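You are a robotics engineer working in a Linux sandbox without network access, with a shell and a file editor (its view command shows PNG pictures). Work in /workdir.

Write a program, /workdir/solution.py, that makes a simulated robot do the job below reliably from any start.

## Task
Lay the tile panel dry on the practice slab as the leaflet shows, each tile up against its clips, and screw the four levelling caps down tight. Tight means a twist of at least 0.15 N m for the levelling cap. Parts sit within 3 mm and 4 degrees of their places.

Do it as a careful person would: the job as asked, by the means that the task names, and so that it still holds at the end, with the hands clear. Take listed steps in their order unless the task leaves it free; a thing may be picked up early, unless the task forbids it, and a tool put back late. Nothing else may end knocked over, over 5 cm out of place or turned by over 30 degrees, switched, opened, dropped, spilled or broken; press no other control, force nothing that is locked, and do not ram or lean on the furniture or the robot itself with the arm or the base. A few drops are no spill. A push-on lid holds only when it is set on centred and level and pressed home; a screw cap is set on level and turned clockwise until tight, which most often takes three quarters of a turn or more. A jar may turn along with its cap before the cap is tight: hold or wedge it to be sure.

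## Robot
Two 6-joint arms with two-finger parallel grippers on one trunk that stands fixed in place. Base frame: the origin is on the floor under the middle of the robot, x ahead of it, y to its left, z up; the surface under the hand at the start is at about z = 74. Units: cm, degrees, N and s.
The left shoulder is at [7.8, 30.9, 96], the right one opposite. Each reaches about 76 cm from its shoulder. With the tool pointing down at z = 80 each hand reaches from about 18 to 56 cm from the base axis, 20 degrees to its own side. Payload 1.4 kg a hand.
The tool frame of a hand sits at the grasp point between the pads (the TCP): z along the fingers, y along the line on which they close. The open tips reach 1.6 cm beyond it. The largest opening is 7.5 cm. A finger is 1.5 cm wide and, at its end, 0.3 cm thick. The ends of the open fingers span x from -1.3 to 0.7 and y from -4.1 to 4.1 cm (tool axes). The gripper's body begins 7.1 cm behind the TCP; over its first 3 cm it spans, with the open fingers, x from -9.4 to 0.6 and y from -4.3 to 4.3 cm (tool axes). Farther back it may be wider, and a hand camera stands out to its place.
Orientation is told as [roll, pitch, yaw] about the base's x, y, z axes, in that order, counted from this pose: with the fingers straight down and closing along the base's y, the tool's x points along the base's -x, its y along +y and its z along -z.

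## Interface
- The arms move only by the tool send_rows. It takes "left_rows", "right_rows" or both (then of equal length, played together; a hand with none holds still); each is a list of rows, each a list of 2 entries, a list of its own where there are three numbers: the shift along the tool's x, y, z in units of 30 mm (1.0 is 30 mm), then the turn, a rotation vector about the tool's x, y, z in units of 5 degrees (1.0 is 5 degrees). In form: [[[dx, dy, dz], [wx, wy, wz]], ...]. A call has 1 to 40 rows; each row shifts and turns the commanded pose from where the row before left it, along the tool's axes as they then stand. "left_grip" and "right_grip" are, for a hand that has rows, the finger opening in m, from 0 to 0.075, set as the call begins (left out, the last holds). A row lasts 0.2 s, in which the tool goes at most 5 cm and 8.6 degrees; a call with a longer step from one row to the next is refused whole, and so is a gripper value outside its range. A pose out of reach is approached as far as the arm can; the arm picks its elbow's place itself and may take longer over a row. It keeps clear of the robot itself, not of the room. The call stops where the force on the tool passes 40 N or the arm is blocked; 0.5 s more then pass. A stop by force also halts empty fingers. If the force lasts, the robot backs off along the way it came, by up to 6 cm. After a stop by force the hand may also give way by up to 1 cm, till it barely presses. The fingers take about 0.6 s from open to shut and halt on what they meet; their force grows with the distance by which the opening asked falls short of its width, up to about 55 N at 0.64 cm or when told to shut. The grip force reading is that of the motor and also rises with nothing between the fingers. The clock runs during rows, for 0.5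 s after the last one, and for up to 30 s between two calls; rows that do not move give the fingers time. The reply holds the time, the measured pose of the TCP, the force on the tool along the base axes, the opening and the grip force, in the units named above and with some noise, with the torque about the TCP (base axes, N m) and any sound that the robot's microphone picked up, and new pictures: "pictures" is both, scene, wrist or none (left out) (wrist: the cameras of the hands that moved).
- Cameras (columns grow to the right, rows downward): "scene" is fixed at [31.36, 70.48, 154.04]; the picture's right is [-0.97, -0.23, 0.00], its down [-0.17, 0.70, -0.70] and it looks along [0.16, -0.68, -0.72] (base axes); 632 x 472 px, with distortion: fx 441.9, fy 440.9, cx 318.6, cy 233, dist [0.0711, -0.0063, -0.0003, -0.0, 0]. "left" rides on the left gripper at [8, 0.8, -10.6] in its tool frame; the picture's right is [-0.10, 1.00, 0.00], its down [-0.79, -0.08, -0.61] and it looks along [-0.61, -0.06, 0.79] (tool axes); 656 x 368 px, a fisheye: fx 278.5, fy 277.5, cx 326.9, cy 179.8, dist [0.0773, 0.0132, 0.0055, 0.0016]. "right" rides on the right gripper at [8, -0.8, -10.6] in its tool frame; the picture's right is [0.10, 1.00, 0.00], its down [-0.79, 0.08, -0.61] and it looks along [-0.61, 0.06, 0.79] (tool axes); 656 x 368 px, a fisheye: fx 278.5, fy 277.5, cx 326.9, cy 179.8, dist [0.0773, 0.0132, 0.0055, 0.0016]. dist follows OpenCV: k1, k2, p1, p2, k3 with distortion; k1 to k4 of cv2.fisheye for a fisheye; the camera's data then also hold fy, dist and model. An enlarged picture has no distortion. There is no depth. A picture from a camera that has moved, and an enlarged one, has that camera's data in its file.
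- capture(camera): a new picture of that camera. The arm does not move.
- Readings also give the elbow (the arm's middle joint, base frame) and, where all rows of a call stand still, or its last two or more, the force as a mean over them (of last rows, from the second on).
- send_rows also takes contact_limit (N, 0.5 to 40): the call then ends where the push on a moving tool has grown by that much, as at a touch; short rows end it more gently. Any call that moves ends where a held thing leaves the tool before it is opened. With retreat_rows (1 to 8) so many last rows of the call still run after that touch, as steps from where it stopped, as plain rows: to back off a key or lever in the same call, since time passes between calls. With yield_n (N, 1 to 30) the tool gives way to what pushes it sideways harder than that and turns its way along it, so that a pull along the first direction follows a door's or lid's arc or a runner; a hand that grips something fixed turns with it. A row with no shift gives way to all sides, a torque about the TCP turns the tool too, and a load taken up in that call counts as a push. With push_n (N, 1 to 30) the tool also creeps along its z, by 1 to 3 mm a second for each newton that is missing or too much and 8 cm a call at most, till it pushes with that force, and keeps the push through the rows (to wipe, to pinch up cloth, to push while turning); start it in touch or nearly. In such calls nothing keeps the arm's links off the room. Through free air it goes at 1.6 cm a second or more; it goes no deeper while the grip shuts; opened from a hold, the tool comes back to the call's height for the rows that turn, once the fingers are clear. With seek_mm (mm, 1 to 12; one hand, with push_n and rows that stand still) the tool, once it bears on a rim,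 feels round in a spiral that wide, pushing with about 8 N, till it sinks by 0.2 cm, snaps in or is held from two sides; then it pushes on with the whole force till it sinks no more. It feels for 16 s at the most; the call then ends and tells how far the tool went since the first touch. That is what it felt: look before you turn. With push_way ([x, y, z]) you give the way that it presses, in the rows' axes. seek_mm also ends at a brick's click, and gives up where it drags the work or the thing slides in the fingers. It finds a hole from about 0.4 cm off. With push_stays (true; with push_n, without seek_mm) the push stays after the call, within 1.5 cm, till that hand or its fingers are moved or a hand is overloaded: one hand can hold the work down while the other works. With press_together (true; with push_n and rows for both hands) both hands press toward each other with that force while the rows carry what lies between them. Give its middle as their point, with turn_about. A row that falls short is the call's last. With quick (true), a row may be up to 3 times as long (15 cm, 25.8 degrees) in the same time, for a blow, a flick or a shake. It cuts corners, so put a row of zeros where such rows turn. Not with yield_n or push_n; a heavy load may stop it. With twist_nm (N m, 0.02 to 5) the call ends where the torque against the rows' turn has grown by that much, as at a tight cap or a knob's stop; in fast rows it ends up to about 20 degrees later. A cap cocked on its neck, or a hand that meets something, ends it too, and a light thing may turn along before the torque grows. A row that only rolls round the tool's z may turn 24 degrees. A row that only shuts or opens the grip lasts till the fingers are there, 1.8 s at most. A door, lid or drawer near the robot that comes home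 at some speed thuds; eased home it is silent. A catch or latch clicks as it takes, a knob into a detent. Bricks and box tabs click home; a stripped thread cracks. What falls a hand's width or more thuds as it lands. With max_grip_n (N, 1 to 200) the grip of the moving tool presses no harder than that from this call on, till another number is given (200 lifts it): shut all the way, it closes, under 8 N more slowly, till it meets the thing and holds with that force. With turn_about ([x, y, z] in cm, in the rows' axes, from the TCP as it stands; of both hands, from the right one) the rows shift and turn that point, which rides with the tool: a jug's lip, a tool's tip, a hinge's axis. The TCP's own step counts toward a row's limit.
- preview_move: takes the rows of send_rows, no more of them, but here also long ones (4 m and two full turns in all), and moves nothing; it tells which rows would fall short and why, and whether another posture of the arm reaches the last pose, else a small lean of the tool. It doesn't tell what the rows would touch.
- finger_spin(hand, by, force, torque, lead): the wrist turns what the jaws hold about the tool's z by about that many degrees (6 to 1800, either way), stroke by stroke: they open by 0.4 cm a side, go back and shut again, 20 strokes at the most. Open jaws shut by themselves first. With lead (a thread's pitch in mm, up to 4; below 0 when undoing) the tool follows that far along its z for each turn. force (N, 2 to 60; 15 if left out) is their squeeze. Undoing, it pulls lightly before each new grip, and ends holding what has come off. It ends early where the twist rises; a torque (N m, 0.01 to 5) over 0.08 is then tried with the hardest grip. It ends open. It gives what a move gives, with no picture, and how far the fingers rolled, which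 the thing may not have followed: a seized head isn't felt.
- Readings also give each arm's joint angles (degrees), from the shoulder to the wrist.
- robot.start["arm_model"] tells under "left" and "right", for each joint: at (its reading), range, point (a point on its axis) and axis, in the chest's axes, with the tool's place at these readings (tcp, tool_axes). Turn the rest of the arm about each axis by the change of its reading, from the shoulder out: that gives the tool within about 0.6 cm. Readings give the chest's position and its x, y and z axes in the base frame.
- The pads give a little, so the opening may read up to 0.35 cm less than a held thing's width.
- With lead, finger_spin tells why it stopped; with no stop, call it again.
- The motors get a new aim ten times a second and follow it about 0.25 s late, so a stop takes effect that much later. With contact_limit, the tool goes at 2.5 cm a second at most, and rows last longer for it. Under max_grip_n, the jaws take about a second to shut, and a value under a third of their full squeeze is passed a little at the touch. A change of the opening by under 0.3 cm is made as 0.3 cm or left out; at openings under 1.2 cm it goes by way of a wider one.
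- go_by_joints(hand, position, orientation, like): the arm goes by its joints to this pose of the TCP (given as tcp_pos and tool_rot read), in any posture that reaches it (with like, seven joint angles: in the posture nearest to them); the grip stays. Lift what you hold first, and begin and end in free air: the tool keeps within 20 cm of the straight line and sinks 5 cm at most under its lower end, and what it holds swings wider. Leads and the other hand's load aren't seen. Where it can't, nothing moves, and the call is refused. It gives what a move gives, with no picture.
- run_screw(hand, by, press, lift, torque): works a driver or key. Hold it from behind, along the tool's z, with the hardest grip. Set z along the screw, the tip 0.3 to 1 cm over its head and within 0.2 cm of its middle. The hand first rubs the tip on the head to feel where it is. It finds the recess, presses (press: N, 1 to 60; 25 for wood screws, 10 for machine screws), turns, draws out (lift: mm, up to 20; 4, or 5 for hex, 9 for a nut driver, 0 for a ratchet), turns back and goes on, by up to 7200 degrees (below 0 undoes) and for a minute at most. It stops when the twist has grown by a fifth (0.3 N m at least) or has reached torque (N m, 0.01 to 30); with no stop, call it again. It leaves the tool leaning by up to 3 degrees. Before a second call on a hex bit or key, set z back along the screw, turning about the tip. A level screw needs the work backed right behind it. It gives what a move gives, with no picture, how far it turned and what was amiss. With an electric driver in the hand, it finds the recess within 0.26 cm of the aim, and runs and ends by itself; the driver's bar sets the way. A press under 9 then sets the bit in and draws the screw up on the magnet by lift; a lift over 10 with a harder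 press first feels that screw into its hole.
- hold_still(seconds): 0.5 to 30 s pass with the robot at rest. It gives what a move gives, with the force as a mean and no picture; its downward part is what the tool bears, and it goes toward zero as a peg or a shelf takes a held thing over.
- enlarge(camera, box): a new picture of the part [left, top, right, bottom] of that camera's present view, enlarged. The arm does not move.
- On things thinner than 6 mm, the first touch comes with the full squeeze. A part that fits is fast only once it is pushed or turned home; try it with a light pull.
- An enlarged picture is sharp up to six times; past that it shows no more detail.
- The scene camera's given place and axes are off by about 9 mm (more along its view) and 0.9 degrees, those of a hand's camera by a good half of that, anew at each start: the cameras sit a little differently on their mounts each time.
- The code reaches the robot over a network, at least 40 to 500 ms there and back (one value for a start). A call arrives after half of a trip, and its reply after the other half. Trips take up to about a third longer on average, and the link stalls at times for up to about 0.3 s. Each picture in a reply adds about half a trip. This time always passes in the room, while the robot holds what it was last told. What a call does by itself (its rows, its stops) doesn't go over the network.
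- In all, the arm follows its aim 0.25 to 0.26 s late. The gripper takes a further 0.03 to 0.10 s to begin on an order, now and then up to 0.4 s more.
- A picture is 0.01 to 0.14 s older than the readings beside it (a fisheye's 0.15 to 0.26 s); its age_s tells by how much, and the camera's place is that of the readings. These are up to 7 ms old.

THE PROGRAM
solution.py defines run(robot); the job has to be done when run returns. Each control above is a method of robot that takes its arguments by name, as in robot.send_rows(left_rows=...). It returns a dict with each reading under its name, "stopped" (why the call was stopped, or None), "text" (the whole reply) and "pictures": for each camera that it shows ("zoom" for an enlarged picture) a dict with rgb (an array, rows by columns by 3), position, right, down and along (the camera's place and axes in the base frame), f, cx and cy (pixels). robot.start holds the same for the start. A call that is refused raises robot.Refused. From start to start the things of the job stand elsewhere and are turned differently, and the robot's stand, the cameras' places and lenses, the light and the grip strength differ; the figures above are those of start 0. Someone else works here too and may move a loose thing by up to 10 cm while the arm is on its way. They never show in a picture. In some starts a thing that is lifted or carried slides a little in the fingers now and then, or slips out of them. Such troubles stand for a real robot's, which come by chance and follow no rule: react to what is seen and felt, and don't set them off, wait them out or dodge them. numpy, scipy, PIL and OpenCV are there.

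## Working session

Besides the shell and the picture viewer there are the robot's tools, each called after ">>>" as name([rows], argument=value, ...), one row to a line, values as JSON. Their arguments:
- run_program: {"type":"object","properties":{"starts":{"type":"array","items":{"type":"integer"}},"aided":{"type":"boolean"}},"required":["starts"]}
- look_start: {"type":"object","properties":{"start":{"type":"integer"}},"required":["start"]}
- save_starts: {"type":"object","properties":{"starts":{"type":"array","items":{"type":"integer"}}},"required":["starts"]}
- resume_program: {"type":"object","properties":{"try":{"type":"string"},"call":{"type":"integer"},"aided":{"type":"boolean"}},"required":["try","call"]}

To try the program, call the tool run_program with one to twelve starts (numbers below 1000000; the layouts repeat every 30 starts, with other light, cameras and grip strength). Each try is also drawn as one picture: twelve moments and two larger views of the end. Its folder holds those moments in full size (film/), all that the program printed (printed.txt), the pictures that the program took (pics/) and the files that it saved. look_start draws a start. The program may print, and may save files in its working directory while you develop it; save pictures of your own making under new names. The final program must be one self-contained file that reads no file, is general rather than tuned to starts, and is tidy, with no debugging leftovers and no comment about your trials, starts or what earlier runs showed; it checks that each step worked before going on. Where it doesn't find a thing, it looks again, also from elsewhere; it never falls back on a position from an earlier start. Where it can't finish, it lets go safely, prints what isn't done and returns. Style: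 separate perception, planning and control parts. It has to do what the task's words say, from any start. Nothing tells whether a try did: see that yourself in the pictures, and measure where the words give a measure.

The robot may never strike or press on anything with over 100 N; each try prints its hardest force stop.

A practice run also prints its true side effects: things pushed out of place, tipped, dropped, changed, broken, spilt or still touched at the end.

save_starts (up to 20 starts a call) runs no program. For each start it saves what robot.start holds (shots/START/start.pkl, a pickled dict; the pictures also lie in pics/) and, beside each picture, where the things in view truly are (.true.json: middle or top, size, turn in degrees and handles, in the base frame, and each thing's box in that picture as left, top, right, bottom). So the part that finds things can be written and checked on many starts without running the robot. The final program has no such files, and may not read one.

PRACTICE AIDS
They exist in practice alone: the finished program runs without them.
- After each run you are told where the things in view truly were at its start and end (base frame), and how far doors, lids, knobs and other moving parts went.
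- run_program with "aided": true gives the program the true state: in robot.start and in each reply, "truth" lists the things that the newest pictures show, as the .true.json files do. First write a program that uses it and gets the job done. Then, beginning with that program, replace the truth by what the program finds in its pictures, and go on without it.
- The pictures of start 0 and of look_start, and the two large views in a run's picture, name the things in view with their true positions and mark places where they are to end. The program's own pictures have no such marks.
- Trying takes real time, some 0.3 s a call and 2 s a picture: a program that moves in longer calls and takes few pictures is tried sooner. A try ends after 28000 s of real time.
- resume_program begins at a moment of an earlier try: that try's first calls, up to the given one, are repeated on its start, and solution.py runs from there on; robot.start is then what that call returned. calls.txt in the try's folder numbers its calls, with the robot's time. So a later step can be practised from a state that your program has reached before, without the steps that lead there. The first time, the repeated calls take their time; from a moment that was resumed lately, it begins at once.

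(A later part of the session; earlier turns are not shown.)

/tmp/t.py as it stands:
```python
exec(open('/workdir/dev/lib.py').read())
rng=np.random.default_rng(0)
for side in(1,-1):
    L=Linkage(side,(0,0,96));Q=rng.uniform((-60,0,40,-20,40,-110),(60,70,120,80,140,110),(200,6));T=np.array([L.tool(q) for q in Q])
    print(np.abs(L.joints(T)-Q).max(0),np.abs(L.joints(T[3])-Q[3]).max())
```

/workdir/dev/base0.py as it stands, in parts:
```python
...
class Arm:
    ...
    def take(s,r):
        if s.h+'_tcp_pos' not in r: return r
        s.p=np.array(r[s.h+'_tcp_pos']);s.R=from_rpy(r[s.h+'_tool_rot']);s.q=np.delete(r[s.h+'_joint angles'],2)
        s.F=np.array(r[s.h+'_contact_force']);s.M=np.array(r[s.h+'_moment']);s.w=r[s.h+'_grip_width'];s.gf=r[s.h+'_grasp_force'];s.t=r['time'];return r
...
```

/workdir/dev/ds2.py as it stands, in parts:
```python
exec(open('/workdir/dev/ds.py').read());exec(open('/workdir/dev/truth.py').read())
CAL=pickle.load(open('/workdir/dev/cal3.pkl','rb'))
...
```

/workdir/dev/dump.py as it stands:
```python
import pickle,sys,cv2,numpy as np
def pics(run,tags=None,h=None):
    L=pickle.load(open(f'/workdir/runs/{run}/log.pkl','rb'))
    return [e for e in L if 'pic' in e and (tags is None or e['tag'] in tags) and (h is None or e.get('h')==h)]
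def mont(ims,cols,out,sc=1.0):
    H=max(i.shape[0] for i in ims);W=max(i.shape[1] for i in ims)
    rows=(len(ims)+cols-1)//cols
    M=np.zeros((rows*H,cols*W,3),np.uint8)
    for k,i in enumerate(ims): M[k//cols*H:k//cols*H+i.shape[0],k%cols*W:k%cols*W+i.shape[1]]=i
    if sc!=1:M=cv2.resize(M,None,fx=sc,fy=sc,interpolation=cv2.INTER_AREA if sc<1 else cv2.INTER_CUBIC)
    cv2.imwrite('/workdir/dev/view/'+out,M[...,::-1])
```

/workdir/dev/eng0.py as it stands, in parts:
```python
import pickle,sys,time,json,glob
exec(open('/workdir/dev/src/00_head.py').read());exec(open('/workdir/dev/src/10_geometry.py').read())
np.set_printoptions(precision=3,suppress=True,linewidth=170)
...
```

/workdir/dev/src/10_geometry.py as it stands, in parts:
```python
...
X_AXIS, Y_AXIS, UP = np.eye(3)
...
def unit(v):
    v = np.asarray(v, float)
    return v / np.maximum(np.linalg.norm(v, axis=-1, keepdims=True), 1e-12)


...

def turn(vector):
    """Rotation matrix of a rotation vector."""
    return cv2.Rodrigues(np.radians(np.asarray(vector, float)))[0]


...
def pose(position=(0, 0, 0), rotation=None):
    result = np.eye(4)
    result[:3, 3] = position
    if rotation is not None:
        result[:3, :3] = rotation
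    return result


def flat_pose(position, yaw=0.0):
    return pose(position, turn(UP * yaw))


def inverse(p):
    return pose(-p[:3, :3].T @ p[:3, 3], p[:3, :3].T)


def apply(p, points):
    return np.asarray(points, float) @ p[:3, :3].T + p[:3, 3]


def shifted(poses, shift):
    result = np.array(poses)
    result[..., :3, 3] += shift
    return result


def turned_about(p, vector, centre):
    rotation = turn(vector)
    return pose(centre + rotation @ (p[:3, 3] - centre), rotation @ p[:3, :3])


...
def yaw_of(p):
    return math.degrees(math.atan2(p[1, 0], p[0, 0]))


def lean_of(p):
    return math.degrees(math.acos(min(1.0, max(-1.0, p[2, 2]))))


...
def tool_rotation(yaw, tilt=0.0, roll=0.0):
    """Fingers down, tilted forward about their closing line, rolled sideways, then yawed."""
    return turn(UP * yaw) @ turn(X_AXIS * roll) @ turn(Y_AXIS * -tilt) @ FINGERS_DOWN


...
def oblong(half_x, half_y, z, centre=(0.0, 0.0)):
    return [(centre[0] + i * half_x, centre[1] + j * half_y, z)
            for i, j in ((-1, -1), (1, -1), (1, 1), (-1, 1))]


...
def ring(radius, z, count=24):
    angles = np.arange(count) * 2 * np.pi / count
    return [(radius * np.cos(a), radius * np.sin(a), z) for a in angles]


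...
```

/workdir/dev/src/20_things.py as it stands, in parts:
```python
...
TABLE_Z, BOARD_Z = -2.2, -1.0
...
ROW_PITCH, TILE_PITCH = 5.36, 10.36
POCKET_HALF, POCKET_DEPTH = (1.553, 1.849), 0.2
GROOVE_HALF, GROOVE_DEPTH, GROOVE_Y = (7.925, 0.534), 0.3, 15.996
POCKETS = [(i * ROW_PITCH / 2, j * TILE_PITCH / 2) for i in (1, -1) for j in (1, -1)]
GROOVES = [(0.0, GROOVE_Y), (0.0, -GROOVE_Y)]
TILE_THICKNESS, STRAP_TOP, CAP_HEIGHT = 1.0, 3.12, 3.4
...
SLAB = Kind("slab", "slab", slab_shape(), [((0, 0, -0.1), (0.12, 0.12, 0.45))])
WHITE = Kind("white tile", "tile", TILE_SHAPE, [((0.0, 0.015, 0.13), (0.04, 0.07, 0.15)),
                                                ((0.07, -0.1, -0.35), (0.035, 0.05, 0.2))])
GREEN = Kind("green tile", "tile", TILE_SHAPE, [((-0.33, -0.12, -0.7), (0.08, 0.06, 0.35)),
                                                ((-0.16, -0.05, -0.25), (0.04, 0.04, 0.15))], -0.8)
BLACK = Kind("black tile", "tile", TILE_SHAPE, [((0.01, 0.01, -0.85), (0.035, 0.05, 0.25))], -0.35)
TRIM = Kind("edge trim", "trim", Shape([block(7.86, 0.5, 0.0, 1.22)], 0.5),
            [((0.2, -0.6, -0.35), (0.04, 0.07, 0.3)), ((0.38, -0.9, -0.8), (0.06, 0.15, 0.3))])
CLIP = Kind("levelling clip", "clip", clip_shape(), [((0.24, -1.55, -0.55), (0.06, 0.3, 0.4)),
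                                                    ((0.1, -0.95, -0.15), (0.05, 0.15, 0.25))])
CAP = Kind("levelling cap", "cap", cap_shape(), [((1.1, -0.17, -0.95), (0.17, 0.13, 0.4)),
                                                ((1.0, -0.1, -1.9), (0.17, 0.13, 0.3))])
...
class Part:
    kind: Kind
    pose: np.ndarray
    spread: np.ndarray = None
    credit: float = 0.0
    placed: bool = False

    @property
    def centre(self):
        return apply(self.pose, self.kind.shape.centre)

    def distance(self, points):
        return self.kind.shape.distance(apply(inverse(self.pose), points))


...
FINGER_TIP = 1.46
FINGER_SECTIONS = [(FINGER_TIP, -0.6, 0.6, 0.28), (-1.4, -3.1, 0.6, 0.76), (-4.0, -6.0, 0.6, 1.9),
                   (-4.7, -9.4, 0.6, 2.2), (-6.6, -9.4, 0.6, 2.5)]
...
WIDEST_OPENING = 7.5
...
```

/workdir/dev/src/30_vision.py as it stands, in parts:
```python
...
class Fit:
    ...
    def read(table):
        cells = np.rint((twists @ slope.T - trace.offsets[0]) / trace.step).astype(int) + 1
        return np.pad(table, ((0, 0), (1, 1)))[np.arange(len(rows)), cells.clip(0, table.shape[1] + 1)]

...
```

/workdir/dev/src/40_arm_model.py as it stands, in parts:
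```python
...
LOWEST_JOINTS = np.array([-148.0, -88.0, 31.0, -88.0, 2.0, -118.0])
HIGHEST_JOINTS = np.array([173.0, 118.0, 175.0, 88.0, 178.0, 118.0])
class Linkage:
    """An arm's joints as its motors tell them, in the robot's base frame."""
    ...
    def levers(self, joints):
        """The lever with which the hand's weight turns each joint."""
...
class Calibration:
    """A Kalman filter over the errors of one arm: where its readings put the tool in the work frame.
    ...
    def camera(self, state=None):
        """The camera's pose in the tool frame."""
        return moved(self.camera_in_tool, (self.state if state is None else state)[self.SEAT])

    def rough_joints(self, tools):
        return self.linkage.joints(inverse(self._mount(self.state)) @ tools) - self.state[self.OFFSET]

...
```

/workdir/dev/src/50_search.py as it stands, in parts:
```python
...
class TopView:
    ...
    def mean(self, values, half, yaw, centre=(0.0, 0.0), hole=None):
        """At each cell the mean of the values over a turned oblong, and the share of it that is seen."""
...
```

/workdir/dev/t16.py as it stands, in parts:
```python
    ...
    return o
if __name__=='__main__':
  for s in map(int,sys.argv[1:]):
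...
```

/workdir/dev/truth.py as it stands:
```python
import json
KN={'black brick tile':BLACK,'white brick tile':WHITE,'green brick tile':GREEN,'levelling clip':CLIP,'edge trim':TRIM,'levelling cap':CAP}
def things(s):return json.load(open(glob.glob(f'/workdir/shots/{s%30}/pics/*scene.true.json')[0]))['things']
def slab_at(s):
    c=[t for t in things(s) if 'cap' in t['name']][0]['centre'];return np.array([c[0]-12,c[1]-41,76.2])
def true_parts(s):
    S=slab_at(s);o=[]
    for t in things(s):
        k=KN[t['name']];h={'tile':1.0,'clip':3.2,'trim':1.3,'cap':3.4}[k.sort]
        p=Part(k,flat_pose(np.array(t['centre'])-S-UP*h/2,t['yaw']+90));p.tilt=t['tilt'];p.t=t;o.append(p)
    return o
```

```bash
cd /workdir/dev; PYTHONPATH=. python3 /tmp/t.py
cat > src/60_room.py <<'EOF'


# =============================================================================
# Planning: where the hand has room, and what the arms reach
# =============================================================================

HOPELESS = 30.0
BACK_OF_BENCH = 15.5
HAND_BODY = np.array([(x, y, z) for x in np.linspace(-9.4, 0.6, 8) for y in np.linspace(-4.3, 4.3, 7) for z in (-7.1, -10.1)
                      if x in (-9.4, 0.6) or abs(y) == 4.3]
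                     + [(x, y, z) for x, z in ((9.0, -9.84), (10.5, -11.8), (5.0, -10.5)) for y in (-2.0, -0.7, 0.7, 2.0)]
                     + [(x - 4.4, y, z) for depth in (-14.0, -19.0) for x, y, z in ring(4.8, depth, 10)])


@functools.lru_cache(maxsize=64)
def finger_points(closed, opened):
    """Points along the edges of the fingers, over all the way between two openings."""
    sections = np.array(FINGER_SECTIONS[::-1]).T
    points = []
    for z in np.r_[np.linspace(FINGER_TIP, -1.4, 8), np.linspace(-2.0, -5.0, 5)]:
        least, greatest, thickness = (np.interp(z, sections[0], column) for column in sections[1:])
        ys = np.linspace(closed / 2 + 0.1, opened / 2 + thickness, 3 if z > -1 else 2)
        points += [(x, side * y, z) for x in np.linspace(least, greatest, 3 if z > 1 else 2) for y in ys for side in (1, -1)]
    return np.array(points)


class Terrain:
    """The height of whatever lies about, as maps that are grown sideways by several margins.

    The boards are not looked for: their level counts everywhere, except round a part to be taken
    that is seen to lie lower."""

    CELL, LOW, HIGH = 0.15, np.array([-36.0, -68.0]), np.array([30.0, 66.0])
    MARGINS = (0.0, 0.1, 0.35, 0.7, 1.6)

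    def __init__(self, parts, taken=None):
        heights = np.full(np.ceil((self.HIGH - self.LOW) / self.CELL).astype(int), BOARD_Z, np.float32)
        self._raise(heights, Part(SLAB, np.eye(4)))
        for centres, half, depth in (POCKETS, POCKET_HALF, POCKET_DEPTH), (GROOVES, GROOVE_HALF, GROOVE_DEPTH):
            for centre in centres:
                heights[self._patch(np.array(oblong(*half, 0.0, centre)))[0]] = -depth
        for part in parts:
            self._raise(heights, part)
        if taken is not None:
            self._sink(heights, taken)
        self.maps = np.stack([cv2.dilate(heights, cv2.getStructuringElement(cv2.MORPH_ELLIPSE, (size, size)))
                              for size in (2 * round(margin / self.CELL) + 1 for margin in self.MARGINS)])

    def _cells(self, points):
        return ((np.clip(points[..., :2], self.LOW, self.HIGH - self.CELL) - self.LOW) / self.CELL).astype(int)

    def _patch(self, corners, border=0.0):
        """The cells round some points, and where they lie."""
        low, high = self._cells(corners.min(axis=0) - border), self._cells(corners.max(axis=0) + border) + 1
        cells = np.s_[low[0]:high[0], low[1]:high[1]]
        return cells, (np.stack(np.mgrid[cells], -1) + 0.5) * self.CELL + self.LOW

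    def _raise(self, heights, part):
        for solid in part.kind.shape.solids:
            cells, places = self._patch(apply(part.pose, solid.corners))
            planes = solid.planes @ inverse(part.pose)
            slope = np.where(np.abs(planes[:, 2]) < 1e-4, 1e-4, planes[:, 2])
            levels = -(places @ planes[:, :2].T + planes[:, 3]) / slope
            top, bottom = levels[..., slope > 0].min(axis=-1), levels[..., slope < 0].max(axis=-1)
            heights[cells] = np.where(top > bottom, np.maximum(heights[cells], top), heights[cells])

    def _sink(self, heights, part):
        corners = apply(part.pose, part.kind.shape.corners)
        patch, lowest = heights[self._patch(corners, 3.0)[0]], corners[:, 2].min()
        ground = (patch == BOARD_Z) | (patch < lowest + 0.15)
        patch[ground] = np.minimum(patch[ground], lowest)

    def heights(self, points, margin=0.0):
        cells = self._cells(points)
        return self.maps[self.MARGINS.index(margin)][cells[..., 0], cells[..., 1]]

    def gaps(self, poses, points, margins):
        """For each margin and each pose, the least height over the terrain of points that ride with it."""
        poses = np.float32(poses)
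        placed = np.float32(points) @ poses[:, :3, :3].transpose(0, 2, 1) + poses[:, None, :3, 3]
        cells = self._cells(placed)
        index = cells[..., 0] * self.maps.shape[2] + cells[..., 1]
        return [(placed[..., 2] - self.maps[self.MARGINS.index(margin)].take(index)).min(axis=1) for margin in margins]

    def crowding(self, tools, closed, opened):
        """A cost for how near the hand comes to things, at each of some poses."""
        touch, close, near = (np.clip(-gap, 0, 1) for gap in self.gaps(tools, finger_points(closed, opened), (0.1, 0.35, 0.7)))
        body, round_body = self.gaps(tools, HAND_BODY, (0.7, 1.6))
        front = (tools[:, 0, :3] @ HAND_BODY[::5].T).max(axis=1) + tools[:, 0, 3]
        return (45 * touch + 2.0 * np.minimum(4 * close, 1) + 0.5 * np.minimum(4 * near, 1) + 40 * np.clip(0.6 - body, 0, 1)
                + np.clip(1 - round_body / 2.2, 0, 1) ** 2 + (np.maximum(front - BACK_OF_BENCH, 0) / 4) ** 2)


def strain(calibration, tools):
    """A cost for how near poses of the tool bring an arm to the ends of its joints."""
    joints = calibration.rough_joints(tools)
    spare = np.minimum(joints - LOWEST_JOINTS, HIGHEST_JOINTS - joints)
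    cost = (np.maximum(1 - spare / (12, 12, 18, 10, 25, 12), 0) ** 2).sum(axis=-1) * 1.5
    return np.where(spare.min(axis=-1) > 4.0, cost, np.inf)


def viewpoint(calibration, point, distance, yaw, tilt, roll=0.0):
    """A pose from which the hand's camera sees a point, turned as nearly as asked as the arm allows."""
    options = list(itertools.product((0, -20, 20, -40, 40), (0, -10, 10, 20, 30), (0, 3, 6, 10, 15, 20)))
    inward = unit((calibration.base[:3, :3] @ calibration.linkage.shoulder + calibration.base[:3, 3] - point) * (1, 1, 0))
    tools = []
    for more_yaw, more_tilt, back in options:
        rotation = tool_rotation(yaw + more_yaw, tilt + more_tilt, roll)
        position = point + inward * back - rotation @ (calibration.camera()[:3, 3] + distance * unit((-0.37, 0, 0.93)))
        tools.append(pose(np.maximum(position, (-np.inf, -np.inf, 6.5)), rotation))
    costs = strain(calibration, np.array(tools)) + ((np.array(options) / (30, 18, 6)) ** 2).sum(axis=1)
    return tools[np.argmin(costs)] if np.isfinite(costs.min()) else None


def passage(calibration, terrain, start, goal, points, headroom=1.3):
    """Postures from one to another, raised so that points that ride with the tool clear the terrain."""
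    count = 3 + int(np.abs(goal - start).max() / 4)
    postures = np.linspace(start, goal, count)
    for _ in range(2):
        tools = np.array([calibration.tool(posture, 0.0) for posture in postures])
        lifts = ndimage.maximum_filter1d(np.maximum(headroom - terrain.gaps(tools, points, (1.6,))[0], 0), 3)
        for posture, lift in zip(postures, lifts):
            posture += np.degrees(lift / (calibration.linkage.levers(posture)[1] + 40)) * np.array([0, -1, 0, 1, 0, 0])
    return [*np.minimum(postures, HIGHEST_JOINTS - 2), goal]
EOF
cat > src/62_grips.py <<'EOF'


# =============================================================================
# Planning: how parts can be held, and where they go
# =============================================================================

@functools.cache
def symmetries(kind):
    """The turns that leave a part looking the same."""
    turns = [flat_pose((0, 0, 0), yaw) for yaw in range(0, 360, 15 if kind is CAP else 180)]
    if kind is TRIM:
        turns += [turned_about(p, X_AXIS * 180, kind.shape.centre) for p in turns]
    return np.array(turns)


@dataclass(eq=False)
class Grip:
    """The tool's pose in a part's frame, and the part's width between the pads."""
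    tool: np.ndarray
    width: float
    cost: float = 0.0

    def opening(self, gap):
        """An opening that leaves a gap on either side; the jaws make no narrow opening exactly."""
        return min(max(self.width + 2 * gap, 1.3), WIDEST_OPENING)


def pinch(yaw, tilt, point, width, cost=0.0, tips=None):
    """A grip with the middle of the pads at a point or, if given, with the fingertips at that height."""
    rotation = tool_rotation(yaw, tilt)
    tool = pose(point - rotation[:, 2] * 0.8, rotation)
    if tips is not None:
        tool[2, 3] += tips - apply(tool, [(-0.6, 0, FINGER_TIP), (0.6, 0, FINGER_TIP)])[:, 2].min()
    return Grip(tool, width, cost + min(max(abs(tilt - 10) - 12, 0) / 25, 1.3) ** 2)


@functools.cache
def grips(kind):
    tilts = (-15, 0, 10, 20, 30, 38, 46)
    if kind.sort == "tile":
        return [pinch(90, tilt, (0, along, 0), 5.0, (along / 4) ** 2, 0.2) for tilt in tilts for along in (-3, -1.5, 0, 1.5, 3)]
    if kind is TRIM:
        pairs = list(itertools.product(tilts, range(-6, 7, 2)))
        upright = [pinch(0, tilt, (along, 0, 0), 1.0, (along / 4.5) ** 2, 0.52) for tilt, along in pairs]
        lying = [pinch(0, tilt, (along, 0, 0), 1.22, (along / 4.5) ** 2, -0.3) for tilt, along in pairs]
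        return upright + [Grip(pose(kind.shape.centre, turn(X_AXIS * 90)) @ grip.tool, grip.width, grip.cost) for grip in lying]
    tilts += (58, 72, 90, 110, 135, 160, 180, -30, -50, -70, -90, -110, -130, -155)
    if kind is CLIP:
        options = [pinch(yaw, tilt, (0, 0, height), width, cost + abs(height - 2.2))
                   for yaw, width, cost in ((90, 0.29, 0.0), (0, 1.46, 0.3)) for tilt in tilts for height in (2.2, 2.6)]
        options += [pinch(yaw, tilt, (0, 0, 0.1), width, 1.5) for yaw, width in ((90, 3.0), (0, 3.6))
                    for tilt in tilts if abs(tilt) > 60]
    else:
        options = [pinch(0, tilt, (0, 0, height), width, cost) for tilt in tilts
                   for height, width, cost in ((2.4, 2.6, 0.0), (2.9, 2.6, 0.6), (0.3, 3.76, 1.5))]
    return [grip for grip in options
            if kind.shape.distance(apply(grip.tool, finger_points(grip.width, grip.width))).min() > 0.04]


@dataclass(eq=False)
class Way:
    """How a part is brought to rest, as its poses on the way: hovering, touching down, brought up
    against what guides it, and as it is let go."""
    hover: np.ndarray
    touch: np.ndarray
    guided: np.ndarray
    final: np.ndarray
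    cost: float = 0.0

    @property
    def poses(self):
        return np.array([self.hover, self.touch, self.guided, self.final])


def straight_down(rest, height=2.0, cost=0.0):
    return Way(shifted(rest, UP * height), rest, rest, rest, cost)


def edge_first(rest, half, toward, leans, kept, inset, height, cost=0.0):
    """A way on which a part leans toward a side or a corner, touches down with it, a little short
    of its place, and slides up to the guide there. leans and kept are its leans toward x and
    toward y as it enters and as it is let go."""
    toward = np.array(toward)
    pivot = rest[:3, 3] + (*(toward * half), 0.0)
    guided, final = (turned_about(rest, np.cross(UP, (*(toward * angles), 0.0)), pivot) for angles in (leans, kept))
    touch = shifted(guided, (*(-toward * inset), 0.0))
    return Way(shifted(touch, UP * height), touch, guided, final, cost)


@dataclass(eq=False)
class Place:
    """Where a part belongs, and the ways of bringing it there."""
    name: str
    kind: Kind
    pose: np.ndarray
    ways: list
    part: Part = None


CORNERS = list(itertools.product((1, -1), repeat=2))


def trim_place(x, y):
    rest = flat_pose((x, y, -GROOVE_DEPTH))
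    ways = [edge_first(rest, (7.86, 0.5), corner, (1.2, 12), (0, 8), (0.3, 0.3), 2.0) for corner in CORNERS]
    return Place(f"the edge trim at y = {y:.0f}", TRIM, rest, ways)


def clip_place(x, y):
    rest = flat_pose((x, y, -POCKET_DEPTH))
    ways = [edge_first(rest, (1.5, 1.8), corner, leans, leans, (0.3, 0.3), 2.0, (max(leans) - 6) / 15)
            for corner in CORNERS for leans in ((6, 6), (13, 6), (6, 13))]
    return Place(f"the clip at x = {x:.0f}, y = {y:.0f}", CLIP, rest, ways)


def tile_place(kind, row, column):
    """Tiles of the middle row go down between the clips' straps. The others are set down a little
    farther out, where a finger has room, and are then pushed up to their clips."""
    rest = flat_pose((row * ROW_PITCH, column * TILE_PITCH, 0.0))
    start, ends = shifted(rest, X_AXIS * row * 0.7), [-column] if column else (1, -1)
    rolls = [(1, 0)] + [(side, roll) for side in (1, -1) for roll in ((7, 14, 20) if row else (6,))]
    ways = [edge_first(start, (2.5, 5.0), (side, end), (roll, 7), (roll, 0.5), (0.0, 0.25 if row else 0.15),
                       2.2 if row else 3.6, roll / 12) for end in ends for side, roll in rolls]
    return Place(f"the {kind.name} in row {row}, column {column}", kind, rest, ways)


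def cap_place(x, y):
    rest = flat_pose((x, y, TILE_THICKNESS))
    return Place(f"the cap at x = {x:.0f}, y = {y:.0f}", CAP, rest, [straight_down(shifted(rest, UP * 0.5), 2.2)])


def leaflet_steps():
    """The places of each step, in the leaflet's order."""
    rows = (0, (WHITE, BLACK, WHITE)), (1, (GREEN, WHITE, GREEN)), (-1, (GREEN, WHITE, GREEN))
    return [[trim_place(*groove) for groove in GROOVES], [clip_place(*pocket) for pocket in POCKETS],
            *([tile_place(kind, row, column) for kind, column in zip(kinds, (1, 0, -1))] for row, kinds in rows),
            [cap_place(*pocket) for pocket in POCKETS]]
EOF
cat > src/64_routes.py <<'EOF'


# =============================================================================
# Planning: which arm takes a part how, and where it is set down in between if it has to be
# =============================================================================

PICK_GAPS, RELEASE_GAP, RELAY_COST = ((0.65, 0.0), (0.25, 1.0)), 0.2, 2.0


def backed_off(tools, height):
    """Poses above others, in the plane of the pads."""
    closing = tools[..., :3, 1]
    return shifted(tools, unit(UP - closing * closing[..., 2:]) * height)


def pick_hover(tools):
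    return backed_off(tools, 5.0)


def pick_costs(calibration, terrain, tools, grip, gap):
    costs = np.maximum(strain(calibration, tools), strain(calibration, pick_hover(tools))) + 4 * tools[..., 2, 1] ** 2
    costs[tools[..., 2, 2] > -0.4] = np.inf
    possible = np.isfinite(costs)
    costs[possible] += terrain.crowding(tools[possible], grip.width, grip.opening(gap))
    return costs


def put_costs(calibration, terrain, tools, grip):
    """Costs of ways, given by the tool's poses along them in the last axis but two."""
    costs = strain(calibration, tools).max(axis=-1)
    possible = np.isfinite(costs)
    costs[possible] += terrain.crowding(tools[possible][:, -1], grip.width, grip.opening(RELEASE_GAP))
    return costs


def spare_spots(part, terrain):
    """Poses in which a part can rest on the slab or on laid tiles, and a cost for each."""
    shape, lying = part.kind.shape, part.kind.sort in ("cap", "clip") and lean_of(part.pose) > 60
    rotations = [turn(UP * yaw) for yaw in range(0, 180, {"cap": 180, "clip": 45}.get(part.kind.sort, 30))]
    rotations += [turn(UP * yaw) @ part.pose[:3, :3] for yaw in range(0, 360, 30) if lying]
    spots, costs = [], []
    for rotation in rotations:
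        skin = (shape.skin[0] - shape.centre) @ rotation.T
        bottom = ((shape.corners - shape.centre) @ rotation.T)[:, 2].min()
        for x, y in itertools.product(np.arange(-8.5, 9, 2.83), np.arange(-13.5, 14, 3.0)):
            under = terrain.heights(skin + (x, y, 0))
            level = under.max()
            if (-0.1 < level < TILE_THICKNESS + 0.25 and (under > level - 0.15).mean() > 0.8
                    and terrain.heights(skin + (x, y, 0), 0.7).max() < level + 0.15):
                spots.append(pose((x, y, level - bottom) - rotation @ shape.centre, rotation))
                costs.append(0.7 * (level > 0.5) + 0.5 * (under < level - 0.15).mean())
    return np.array(spots).reshape(-1, 4, 4), np.array(costs)


def release_leans(kind):
    """Leans from which a part falls onto its underside when it is let go, with their costs."""
    angles = {"tile": (12,), "trim": (15, 30), "clip": (20, 38), "cap": (15, 28)}[kind.sort]
    axes = {"tile": (X_AXIS, Y_AXIS), "trim": (X_AXIS,), "clip": (X_AXIS, Y_AXIS), "cap": (Y_AXIS,)}[kind.sort]
    leans = []
    for axis, angle, sign in itertools.product(axes, angles, (1, -1)):
        leaning = pose(rotation=turn(axis * angle * sign))
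        leans.append((shifted(leaning, UP * (0.1 - apply(leaning, kind.shape.corners)[:, 2].min())), 1.0 + angle / 20))
    return leans


@dataclass
class Pick:
    arm: object
    grip: Grip
    tool: np.ndarray
    opening: float
    cost: float


@dataclass
class Put:
    way: Way
    tools: np.ndarray
    cost: float
    is_final: bool


class Route:
    """The best means of bringing one part to a place: straight there, or over spare spots from
    which the other arm, or another grip, takes it on."""

    def __init__(self, arms, part, place, others):
        self.arms, self.part, self.place, self.others = arms, part, place, others
        self.turns, self.grips = symmetries(part.kind), grips(part.kind)
        self.terrain = Terrain(others)
        self.spots, self.onward, self.leans = np.zeros((0, 4, 4)), np.zeros(0), [(np.eye(4), 0.0)]
        self.holds = list(itertools.product(arms, self.grips))
        self.remaining = np.array([self._to_place(arm, grip)[0].min() for arm, grip in self.holds])
        self.picks = self._picks()
        self.tried_relays = False

    def _picks(self):
        terrain, picks = Terrain(self.others, self.part), []
        for arm, grip in self.holds:
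            tools = self.part.pose @ self.turns @ grip.tool
            options = [(pick_costs(arm.calibration, terrain, tools, grip, gap) + extra, gap) for gap, extra in PICK_GAPS]
            costs, gap = min(options, key=lambda option: option[0].min())
            failed = self.part.failed_grips.count((arm.hand, grip))
            picks.append(Pick(arm, grip, tools[costs.argmin()], grip.opening(gap), costs.min() + grip.cost + 1.5 * failed))
        return picks

    def _to_place(self, arm, grip):
        """Costs and tool poses by way and turn."""
        ways = self.place.ways
        tools = np.array([way.poses for way in ways])[:, None] @ (self.turns @ grip.tool)[:, None]
        return put_costs(arm.calibration, self.terrain, tools, grip) + [[way.cost] for way in ways], tools

    def _to_spots(self, arm, grip):
        """Costs and final tool poses by spot, lean and turn."""
        upright = self.spots[:, 2, 2] > 0.9
        tools = self.spots[:, None, None] @ (self.turns @ np.array([lean for lean, _ in self.leans])[:, None] @ grip.tool)
        costs = put_costs(arm.calibration, self.terrain, np.stack([shifted(tools, UP * 2), tools], -3), grip)
        costs[~upright, 1:] = np.inf
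        return costs + [[cost] for _, cost in self.leans], tools

    def _from_spots(self, arm, grip):
        tools = self.spots[:, None] @ (self.turns @ grip.tool)
        return pick_costs(arm.calibration, self.terrain, tools, grip, PICK_GAPS[0][0]).min(axis=1) + grip.cost

    def allow_relays(self):
        """Works out for each spare spot, and from that for each hold, the cost of the rest of the way."""
        self.tried_relays = True
        self.spots, spot_costs = spare_spots(self.part, self.terrain)
        if len(self.spots) == 0:
            return
        taking, direct = np.array([self._from_spots(*hold) for hold in self.holds]), self.remaining
        for leans in [], release_leans(self.part.kind):
            self.leans += leans
            leaving = np.array([self._to_spots(*hold)[0].min(axis=(1, 2)) for hold in self.holds])
            for _ in range(4):
                self.onward = (taking + self.remaining[:, None]).min(axis=0) + spot_costs + RELAY_COST
                self.remaining = np.minimum(direct, (leaving + self.onward).min(axis=1))
            if self.cost < 9:
                break

    @property
    def cost(self):
        return min(pick.cost + remaining for pick, remaining in zip(self.picks, self.remaining))

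    def pick(self, arm=None):
        """The best way to take the part, with any arm or with a given one; None if there is none."""
        costs = [pick.cost + remaining if arm in (None, pick.arm) else np.inf for pick, remaining in zip(self.picks, self.remaining)]
        return self.picks[np.argmin(costs)] if min(costs) < HOPELESS else None

    def put(self, arm, grip):
        """The best way to set the part down from a hold; None if there is none."""
        costs, tools = self._to_place(arm, grip)
        best = np.unravel_index(costs.argmin(), costs.shape)
        put = Put(self.place.ways[best[0]], tools[best], costs[best], True)
        if put.cost > RELAY_COST + 2 and not self.tried_relays:
            self.allow_relays()
        if len(self.spots):
            costs, tools = self._to_spots(arm, grip)
            costs += np.minimum(self.onward, 20.0)[:, None, None]
            best = np.unravel_index(costs.argmin(), costs.shape)
            if costs[best] < put.cost:
                way = straight_down(tools[best] @ inverse(grip.tool))
                put = Put(way, way.poses @ grip.tool, costs[best], False)
        return put if put.cost < 2 * HOPELESS else None


def best_route(arms, parts, place):
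    """The cheapest route to a place for any of the loose parts of its kind."""
    routes = [Route(arms, part, place, [other for other in parts if other is not part])
              for part in parts if part.kind is place.kind and not part.placed]
    routes.sort(key=lambda route: min(pick.cost for pick in route.picks))
    if routes and min(route.cost for route in routes) > RELAY_COST + 1.5:
        routes[0].allow_relays()
    return min(routes, key=lambda route: route.cost, default=None)
EOF
python3 - <<'EOF'
f='/workdir/dev/src/20_things.py';s=open(f).read()
s=s.replace("    placed: bool = False\n","    placed: bool = False\n    failed_grips: list = field(default_factory=list)\n");open(f,'w').write(s)
EOF
cat > tp.py <<'EOF'
exec(open('/workdir/dev/lib.py').read());exec(open('/workdir/dev/truth.py').read())
class A:
    def __init__(s,h,S):
        s.hand=h;s.calibration=Calibration(Linkage(1 if h=='left' else -1,(0,0,96)),np.eye(4));s.calibration.base=pose(-S)
def desc(T):
    z=T[:3,2];y=T[:3,1];return f'yaw{math.degrees(math.atan2(-y[0],y[1])):.0f} t{math.degrees(math.asin(-T[2,0])):.0f} r{math.degrees(math.asin(y[2])):.0f}'
def sim(s,v=True):
    S=slab_at(s);arms=[A(h,S) for h in('left','right')];P=true_parts(s)
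    while sum(p.kind is CAP for p in P)<4:P.append(Part(CAP,flat_pose((12,41-6*sum(p.kind is CAP for p in P),-1))))
    out=[];t0=time.time();worst=0;rel=0
    for step in leaflet_steps():
        while step:
            R=[best_route(arms,P,pl) for pl in step];r=max(R,key=lambda r:r.cost if r else 0)
            if r is None:out.append('NONE');break
            pk=r.pick()
            if pk is None:out.append('FAIL '+r.place.name);step.remove(r.place);continue
            pu=r.put(pk.arm,pk.grip);worst=max(worst,r.cost)
            if v:print(f'{r.place.name:40s} {r.cost:.1f} {pk.arm.hand} {r.part.centre} {desc(pk.tool)} {pk.cost:.1f} -> {"" if pu.is_final else pu.way.final[:3,3]} {desc(pu.tools[-1])} {pu.cost:.1f}')
            if pu.is_final:r.part.pose=r.place.pose;r.part.placed=True;step.remove(r.place)
            else:
                f=pu.way.final;r.part.pose=flat_pose((*f[:2,3],round(apply(f,r.part.kind.shape.corners)[:,2].min())),yaw_of(f));rel+=1
            if rel>25:return
    print(s,S[:2],'worst %.1f relays %d %.0fs'%(worst,rel,time.time()-t0),out)
if __name__=='__main__':
    for s in sys.argv[1:]:sim(int(s),len(sys.argv)==2)
EOF
timeout 550 python3 tp.py 2
```

```text
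the edge trim at y = 16                  0.6 right [  3.2  -28.7   -0.34] yaw-76 t38 r0 0.6 ->  yaw-0 t38 r8 0.0
the clip at x = 3, y = 5                 0.4 right [ -2.7  -21.3    0.56] yaw-6 t30 r0 0.4 ->  yaw0 t36 r6 0.0
the clip at x = 3, y = -5                0.0 right [ -2.6  -28.3    0.56] yaw-0 t20 r0 0.0 ->  yaw90 t26 r-6 0.0
the clip at x = -3, y = 5                0.0 right [ -2.6  -34.1    0.56] yaw-0 t20 r0 0.0 ->  yaw90 t26 r-6 0.0
the clip at x = -3, y = -5               0.0 right [ -5.5  -40.1    0.56] yaw-0 t10 r0 0.0 ->  yaw90 t4 r-6 0.0
the white tile in row 0, column 1        0.6 left [-10.7  32.   -0.5] yaw-0 t30 r0 0.1 ->  yaw-90 t29 r6 0.5
the black tile in row 0, column 0        0.1 right [-12.8 -31.2  -0.5] yaw-2 t30 r0 0.1 ->  yaw90 t30 r0 0.0
the white tile in row 0, column -1       0.1 right [-17.4 -41.6  -0.5] yaw-49 t-0 r0 0.0 ->  yaw-90 t0 r0 0.1
the white tile in row 1, column 0        4.7 left [ 2.  40.  -0.5] yaw2 t20 r0 0.0 -> [-8.5  1.5 -0. ] yaw-90 t20 r0 4.7
the green tile in row 1, column 1        3.9 left [-10.7  40.   -0.5] yaw-0 t30 r0 0.7 ->  yaw-90 t29 r14 3.2
the white tile in row 1, column 0        2.7 right [-8.5  1.5  0.5] yaw90 t46 r0 1.1 ->  yaw90 t46 r-7 1.7
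the green tile in row 1, column -1       2.2 right [-12.8 -23.2  -0.5] yaw2 t-0 r0 0.0 ->  yaw-90 t0 r14 2.2
the green tile in row -1, column -1      1.4 left [-10.7  24.   -0.5] yaw2 t38 r0 0.6 ->  yaw-90 t38 r7 0.8
the white tile in row -1, column 0       0.6 left [ 2.  24.  -0.5] yaw-2 t30 r0 0.1 ->  yaw-90 t30 r0 0.5
the green tile in row -1, column 1       0.5 left [ 2.  32.  -0.5] yaw-0 t20 r0 0.0 ->  yaw-90 t20 r-0 0.5
the cap at x = 3, y = -5                 1.0 left [12.  41.   0.7] yaw-0 t46 r0 0.9 ->  yaw-45 t46 r0 0.1
the cap at x = 3, y = 5                  0.4 left [12.  35.   0.7] yaw-0 t38 r0 0.4 ->  yaw-0 t38 r0 0.0
the cap at x = -3, y = 5                 0.4 left [12.  29.   0.7] yaw-0 t38 r0 0.4 ->  yaw-0 t38 r0 0.0
the cap at x = -3, y = -5                0.4 left [12.  23.   0.7] yaw-15 t38 r0 0.4 ->  yaw-45 t38 r0 0.0
2 [55. -6.] worst 4.7 relays 1 22s ['FAIL the edge trim at y = -16']Traceback (most recent call last):
  File "/tmp/t.py", line 1, in <module>
    exec(open('/workdir/dev/lib.py').read())
    ~~~~^^^^^^^^^^^^^^^^^^^^^^^^^^^^^^^^^^^^
  File "<string>", line 2, in <module>
  File "/workdir/dev/src/00_head.py", line 8, in <module>
    import cv2
ModuleNotFoundError: No module named 'cv2'
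```

```bash
cd /workdir/dev; sed -i '1s|^|import sys;sys.path.insert(0,"/workdir/dev")\n|' lib.py; python3 /tmp/t.py; cat > /tmp/t2.py <<'EOF'
exec(open('/workdir/dev/tp.py').read().split("if __name__")[0])
for s in range(30):
    S=slab_at(s);arms=[A(h,S) for h in('left','right')];P=true_parts(s);pl=leaflet_steps()[0][0]
    o=[]
    for p in P:
        r=Route(arms,p,pl,[q for q in P if q is not p]) if p.kind is TRIM else None
        if r:
            k=min(r.picks,key=lambda k:k.cost);o.append(f"{p.centre} {yaw_of(p.pose):.0f} c={k.cost:.1f}")
    print(s,S[:2],*o,sep=' | ')
EOF
python3 /tmp/t2.py
```

```text
[0. 0. 0. 0. 0. 0.] 1.0658141036401503e-13
[0. 0. 0. 0. 0. 0.] 7.105427357601002e-15
0 | [55.1 -1.9] | [  6.6  -42.    -0.34] -83 c=inf | [  9.9  -30.9   -0.34] 91 c=inf
1 | [50.5  2.7] | [  5.5  -31.9   -0.34] 88 c=0.0 | [  9.   -31.9   -0.34] -87 c=inf
2 | [55. -6.] | [  3.2  -28.7   -0.34] -76 c=0.1 | [  9.9  -31.2   -0.34] 90 c=inf
3 | [48.7  4. ] | [  3.7  -41.3   -0.34] 92 c=0.0 | [ 10.6  -32.3   -0.34] 90 c=inf
4 | [50. -1.] | [  4.9  -33.3   -0.34] 89 c=0.0 | [ 10.2  -39.    -0.34] -80 c=1.1
5 | [51.6 -1.5] | [  3.7  -31.4   -0.34] 95 c=0.0 | [  9.2  -30.9   -0.34] 95 c=inf
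6 | [55.  4.] | [  6.5  -32.    -0.34] 90 c=inf | [  7.   -48.2   -1.74] 180 c=0.1
7 | [55. -1.] | [  7.1  -34.1   -0.34] 94 c=inf | [ 10.3  -31.8   -0.34] 89 c=inf
8 | [ 50. -11.] | [  4.8  -32.    -0.34] 88 c=0.0 | [ 11.   -34.1   -0.34] -80 c=1.4
9 | [ 49.5 -11.6] | [  6.   -33.8   -0.34] 91 c=0.1 | [ 11.5  -33.7   -0.34] 91 c=inf
10 | [55. -6.] | [  5.9  -36.7   -0.34] -81 c=1.6 | [ 10.   -31.4   -0.34] 91 c=inf
11 | [45.  4.] | [  4.5  -33.    -0.34] 86 c=0.0 | [  9.9  -33.4   -0.34] 86 c=0.0
12 | [55.  9.] | [  5.7  -32.8   -0.34] 87 c=inf | [  9.5  -31.5   -0.34] -93 c=inf
13 | [50.  4.] | [  3.4  -39.4   -0.34] 86 c=0.0 | [ 11.   -40.5   -0.34] 86 c=inf
14 | [ 46.9 -11.6] | [  3.2  -31.9   -0.34] 90 c=0.0 | [ 10.3  -39.9   -0.34] 96 c=0.4
15 | [55.  4.] | [  4.6  -32.    -0.34] 88 c=inf | [ 10.1  -32.3   -0.34] 88 c=inf
16 | [45. -1.] | [  6.5  -32.    -0.34] 90 c=0.0 | [ 13.1  -39.6   -0.34] -80 c=0.4
17 | [ 49.4 -11.7] | [  6.6  -32.1   -0.34] 92 c=0.1 | [ 12.1  -32.    -0.34] 92 c=inf
18 | [51.8  3.6] | [  4.7  -31.6   -0.34] 90 c=0.1 | [ 10.2  -31.6   -0.34] 90 c=inf
19 | [50. -6.] | [  4.9  -31.3   -0.34] 90 c=0.0 | [ 10.4  -31.3   -0.34] 90 c=inf
20 | [47.4 -6.7] | [  9.5  -38.4   -0.34] -99 c=inf | [ 15.   -28.3   -0.34] -95 c=inf
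21 | [50.5  8.5] | [  4.6  -30.8   -0.34] 91 c=0.0 | [ 10.1  -30.7   -0.34] 91 c=inf
22 | [51.2 -6.7] | [  4.2  -32.3   -0.34] 89 c=0.7 | [  6.6  -30.3   -0.34] 89 c=1.9
23 | [55.  4.] | [  3.8  -38.8   -0.34] -86 c=2.6 | [  8.2  -28.4   -0.34] -97 c=inf
24 | [45.  4.] | [  4.6  -32.2   -0.34] 92 c=0.0 | [  9.   -38.9   -0.34] 100 c=0.0
25 | [49.1 -1.7] | [  7.4  -31.3   -0.34] 90 c=0.1 | [ 13.7  -29.6   -0.34] -92 c=inf
26 | [55. -6.] | [  6.5  -32.    -0.34] 90 c=inf | [ 12.   -32.    -0.34] 90 c=inf
27 | [45.  4.] | [  7.9  -35.    -0.34] 87 c=0.0 | [ 10.8  -33.6   -0.34] 91 c=0.1
28 | [50.  4.] | [  4.9  -30.9   -0.34] 93 c=0.0 | [ 11.9  -38.7   -0.34] 92 c=inf
29 | [49.2  3.6] | [  8.6  -41.4   -0.34] -96 c=inf | [ 12.8  -31.6   -0.34] 90 c=inf
```

```bash
cd /workdir/dev; cat > ed.py <<'EOF'
def sub(f,a,b,c=1):
    f='/workdir/dev/src/'+f;s=open(f).read();assert a in s,(f,a);open(f,'w').write(s.replace(a,b,c))
def between(f,a,b,new):
    f='/workdir/dev/src/'+f;s=open(f).read();i=s.index(a);j=s.index(b,i+1) if b else len(s);open(f,'w').write(s[:i]+new+s[j:])
EOF
python3 - <<'EOF'
from ed import *
sub('62_grips.py','''@dataclass(eq=False)
class Way:''','''@functools.cache
def approaches(kind, grip):
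    """The tool's poses in the part's frame from which a grip comes about, and their costs.
    A trim may be taken with the hand rolled over, for reach: it squares up between the pads."""
    tools, costs = [grip.tool], [0.0]
    for roll in (12, -12, 22, -22, 32, -32) if kind is TRIM else ():
        down = -UP if grip.width < 1.1 else Y_AXIS
        rolled = turned_about(grip.tool, X_AXIS * roll, kind.shape.centre)
        deepest = (apply(rolled, finger_points(grip.width, grip.opening(0.65))) @ down).max()
        tools.append(shifted(rolled, down * ((kind.shape.corners @ down).max() - 0.15 - deepest)))
        costs.append(0.6 + abs(roll) / 12)
    return np.array(tools), np.array(costs)


@dataclass(eq=False)
class Way:''')
sub('64_routes.py','''            tools = self.part.pose @ self.turns @ grip.tool
            options = [(pick_costs(arm.calibration, terrain, tools, grip, gap) + extra, gap) for gap, extra in PICK_GAPS]
            costs, gap = min(options, key=lambda option: option[0].min())
            failed = self.part.failed_grips.count((arm.hand, grip))
            picks.append(Pick(arm, grip, tools[costs.argmin()], grip.opening(gap), costs.min() + grip.cost + 1.5 * failed))
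''','''            tools, extras = approaches(self.part.kind, grip)
            tools = self.part.pose @ self.turns[:, None] @ tools
            options = [(pick_costs(arm.calibration, terrain, tools, grip, gap) + extras + extra, gap) for gap, extra in PICK_GAPS]
            costs, gap = min(options, key=lambda option: option[0].min())
            cost = costs.min() + grip.cost + 1.5 * self.part.failed_grips.count((arm.hand, grip))
            picks.append(Pick(arm, grip, tools[least(costs)], grip.opening(gap), cost))
''')
sub('64_routes.py','best = np.unravel_index(costs.argmin(), costs.shape)','best = least(costs)',2)
sub('64_routes.py',' + 4 * tools[..., 2, 1] ** 2',' + tools[..., 2, 1] ** 2')
sub('10_geometry.py','def turn(vector):','''def least(values):
    """The index of the least value of an array."""
    return np.unravel_index(values.argmin(), values.shape)


def turn(vector):''')
EOF
grep -n "least" src/*.py | grep -v "least(" | head -20; python3 /tmp/t2.py | cut -c1-110 | grep -v "c=0.*c=0"
```

```text
src/10_geometry.py:25:    """The index of the least value of an array."""
src/20_things.py:105:# are z, least x, greatest x and thickness; its outline is the one that the hand's camera sees.
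src/20_things.py:118:    def corners(side, z, least, greatest, thickness):
src/20_things.py:119:        return [(x, side * (opening / 2 + y), z) for x in (least, greatest) for y in (0, thickness)]
src/50_search.py:30:    def peaks(self, scores, yaws, apart, least, count):
src/50_search.py:33:        tops = np.argwhere((best == ndimage.maximum_filter(best, round(apart / self.cell) * 2 + 1)) & (best > least))
src/55_scene.py:134:    def judge(kind, guess, spread, look, others, least_shown=0.35):
src/55_scene.py:139:        part.credit = fit.agreement * min(1.0, 0.3 + colour) if min(fit.seen, shown) > least_shown else None
src/60_room.py:21:        least, greatest, thickness = (np.interp(z, sections[0], column) for column in sections[1:])
src/60_room.py:23:        points += [(x, side * y, z) for x in np.linspace(least, greatest, 3 if z > 1 else 2) for y in ys for side in (1, -1)]
src/60_room.py:78:        """For each margin and each pose, the least height over the terrain of points that ride with it."""
0 | [55.1 -1.9] | [  6.6  -42.    -0.34] -83 c=1.6 | [  9.9  -30.9   -0.34] 91 c=2.6
1 | [50.5  2.7] | [  5.5  -31.9   -0.34] 88 c=0.0 | [  9.   -31.9   -0.34] -87 c=1.6
2 | [55. -6.] | [  3.2  -28.7   -0.34] -76 c=0.1 | [  9.9  -31.2   -0.34] 90 c=2.6
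3 | [48.7  4. ] | [  3.7  -41.3   -0.34] 92 c=0.0 | [ 10.6  -32.3   -0.34] 90 c=1.6
4 | [50. -1.] | [  4.9  -33.3   -0.34] 89 c=0.0 | [ 10.2  -39.    -0.34] -80 c=1.1
5 | [51.6 -1.5] | [  3.7  -31.4   -0.34] 95 c=0.0 | [  9.2  -30.9   -0.34] 95 c=1.6
6 | [55.  4.] | [  6.5  -32.    -0.34] 90 c=1.6 | [  7.   -48.2   -1.74] 180 c=0.1
7 | [55. -1.] | [  7.1  -34.1   -0.34] 94 c=1.6 | [ 10.3  -31.8   -0.34] 89 c=2.6
8 | [ 50. -11.] | [  4.8  -32.    -0.34] 88 c=0.0 | [ 11.   -34.1   -0.34] -80 c=1.4
9 | [ 49.5 -11.6] | [  6.   -33.8   -0.34] 91 c=0.1 | [ 11.5  -33.7   -0.34] 91 c=1.6
10 | [55. -6.] | [  5.9  -36.7   -0.34] -81 c=1.6 | [ 10.   -31.4   -0.34] 91 c=2.6
12 | [55.  9.] | [  5.7  -32.8   -0.34] 87 c=1.6 | [  9.5  -31.5   -0.34] -93 c=2.6
13 | [50.  4.] | [  3.4  -39.4   -0.34] 86 c=0.0 | [ 11.   -40.5   -0.34] 86 c=1.6
15 | [55.  4.] | [  4.6  -32.    -0.34] 88 c=1.6 | [ 10.1  -32.3   -0.34] 88 c=2.6
17 | [ 49.4 -11.7] | [  6.6  -32.1   -0.34] 92 c=0.1 | [ 12.1  -32.    -0.34] 92 c=1.6
18 | [51.8  3.6] | [  4.7  -31.6   -0.34] 90 c=0.1 | [ 10.2  -31.6   -0.34] 90 c=1.6
19 | [50. -6.] | [  4.9  -31.3   -0.34] 90 c=0.0 | [ 10.4  -31.3   -0.34] 90 c=1.6
20 | [47.4 -6.7] | [  9.5  -38.4   -0.34] -99 c=1.6 | [ 15.   -28.3   -0.34] -95 c=1.9
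21 | [50.5  8.5] | [  4.6  -30.8   -0.34] 91 c=0.0 | [ 10.1  -30.7   -0.34] 91 c=1.6
22 | [51.2 -6.7] | [  4.2  -32.3   -0.34] 89 c=0.7 | [  6.6  -30.3   -0.34] 89 c=1.9
23 | [55.  4.] | [  3.8  -38.8   -0.34] -86 c=1.6 | [  8.2  -28.4   -0.34] -97 c=1.7
25 | [49.1 -1.7] | [  7.4  -31.3   -0.34] 90 c=0.1 | [ 13.7  -29.6   -0.34] -92 c=1.7
26 | [55. -6.] | [  6.5  -32.    -0.34] 90 c=1.6 | [ 12.   -32.    -0.34] 90 c=2.6
28 | [50.  4.] | [  4.9  -30.9   -0.34] 93 c=0.0 | [ 11.9  -38.7   -0.34] 92 c=1.6
29 | [49.2  3.6] | [  8.6  -41.4   -0.34] -96 c=1.6 | [ 12.8  -31.6   -0.34] 90 c=1.6
```

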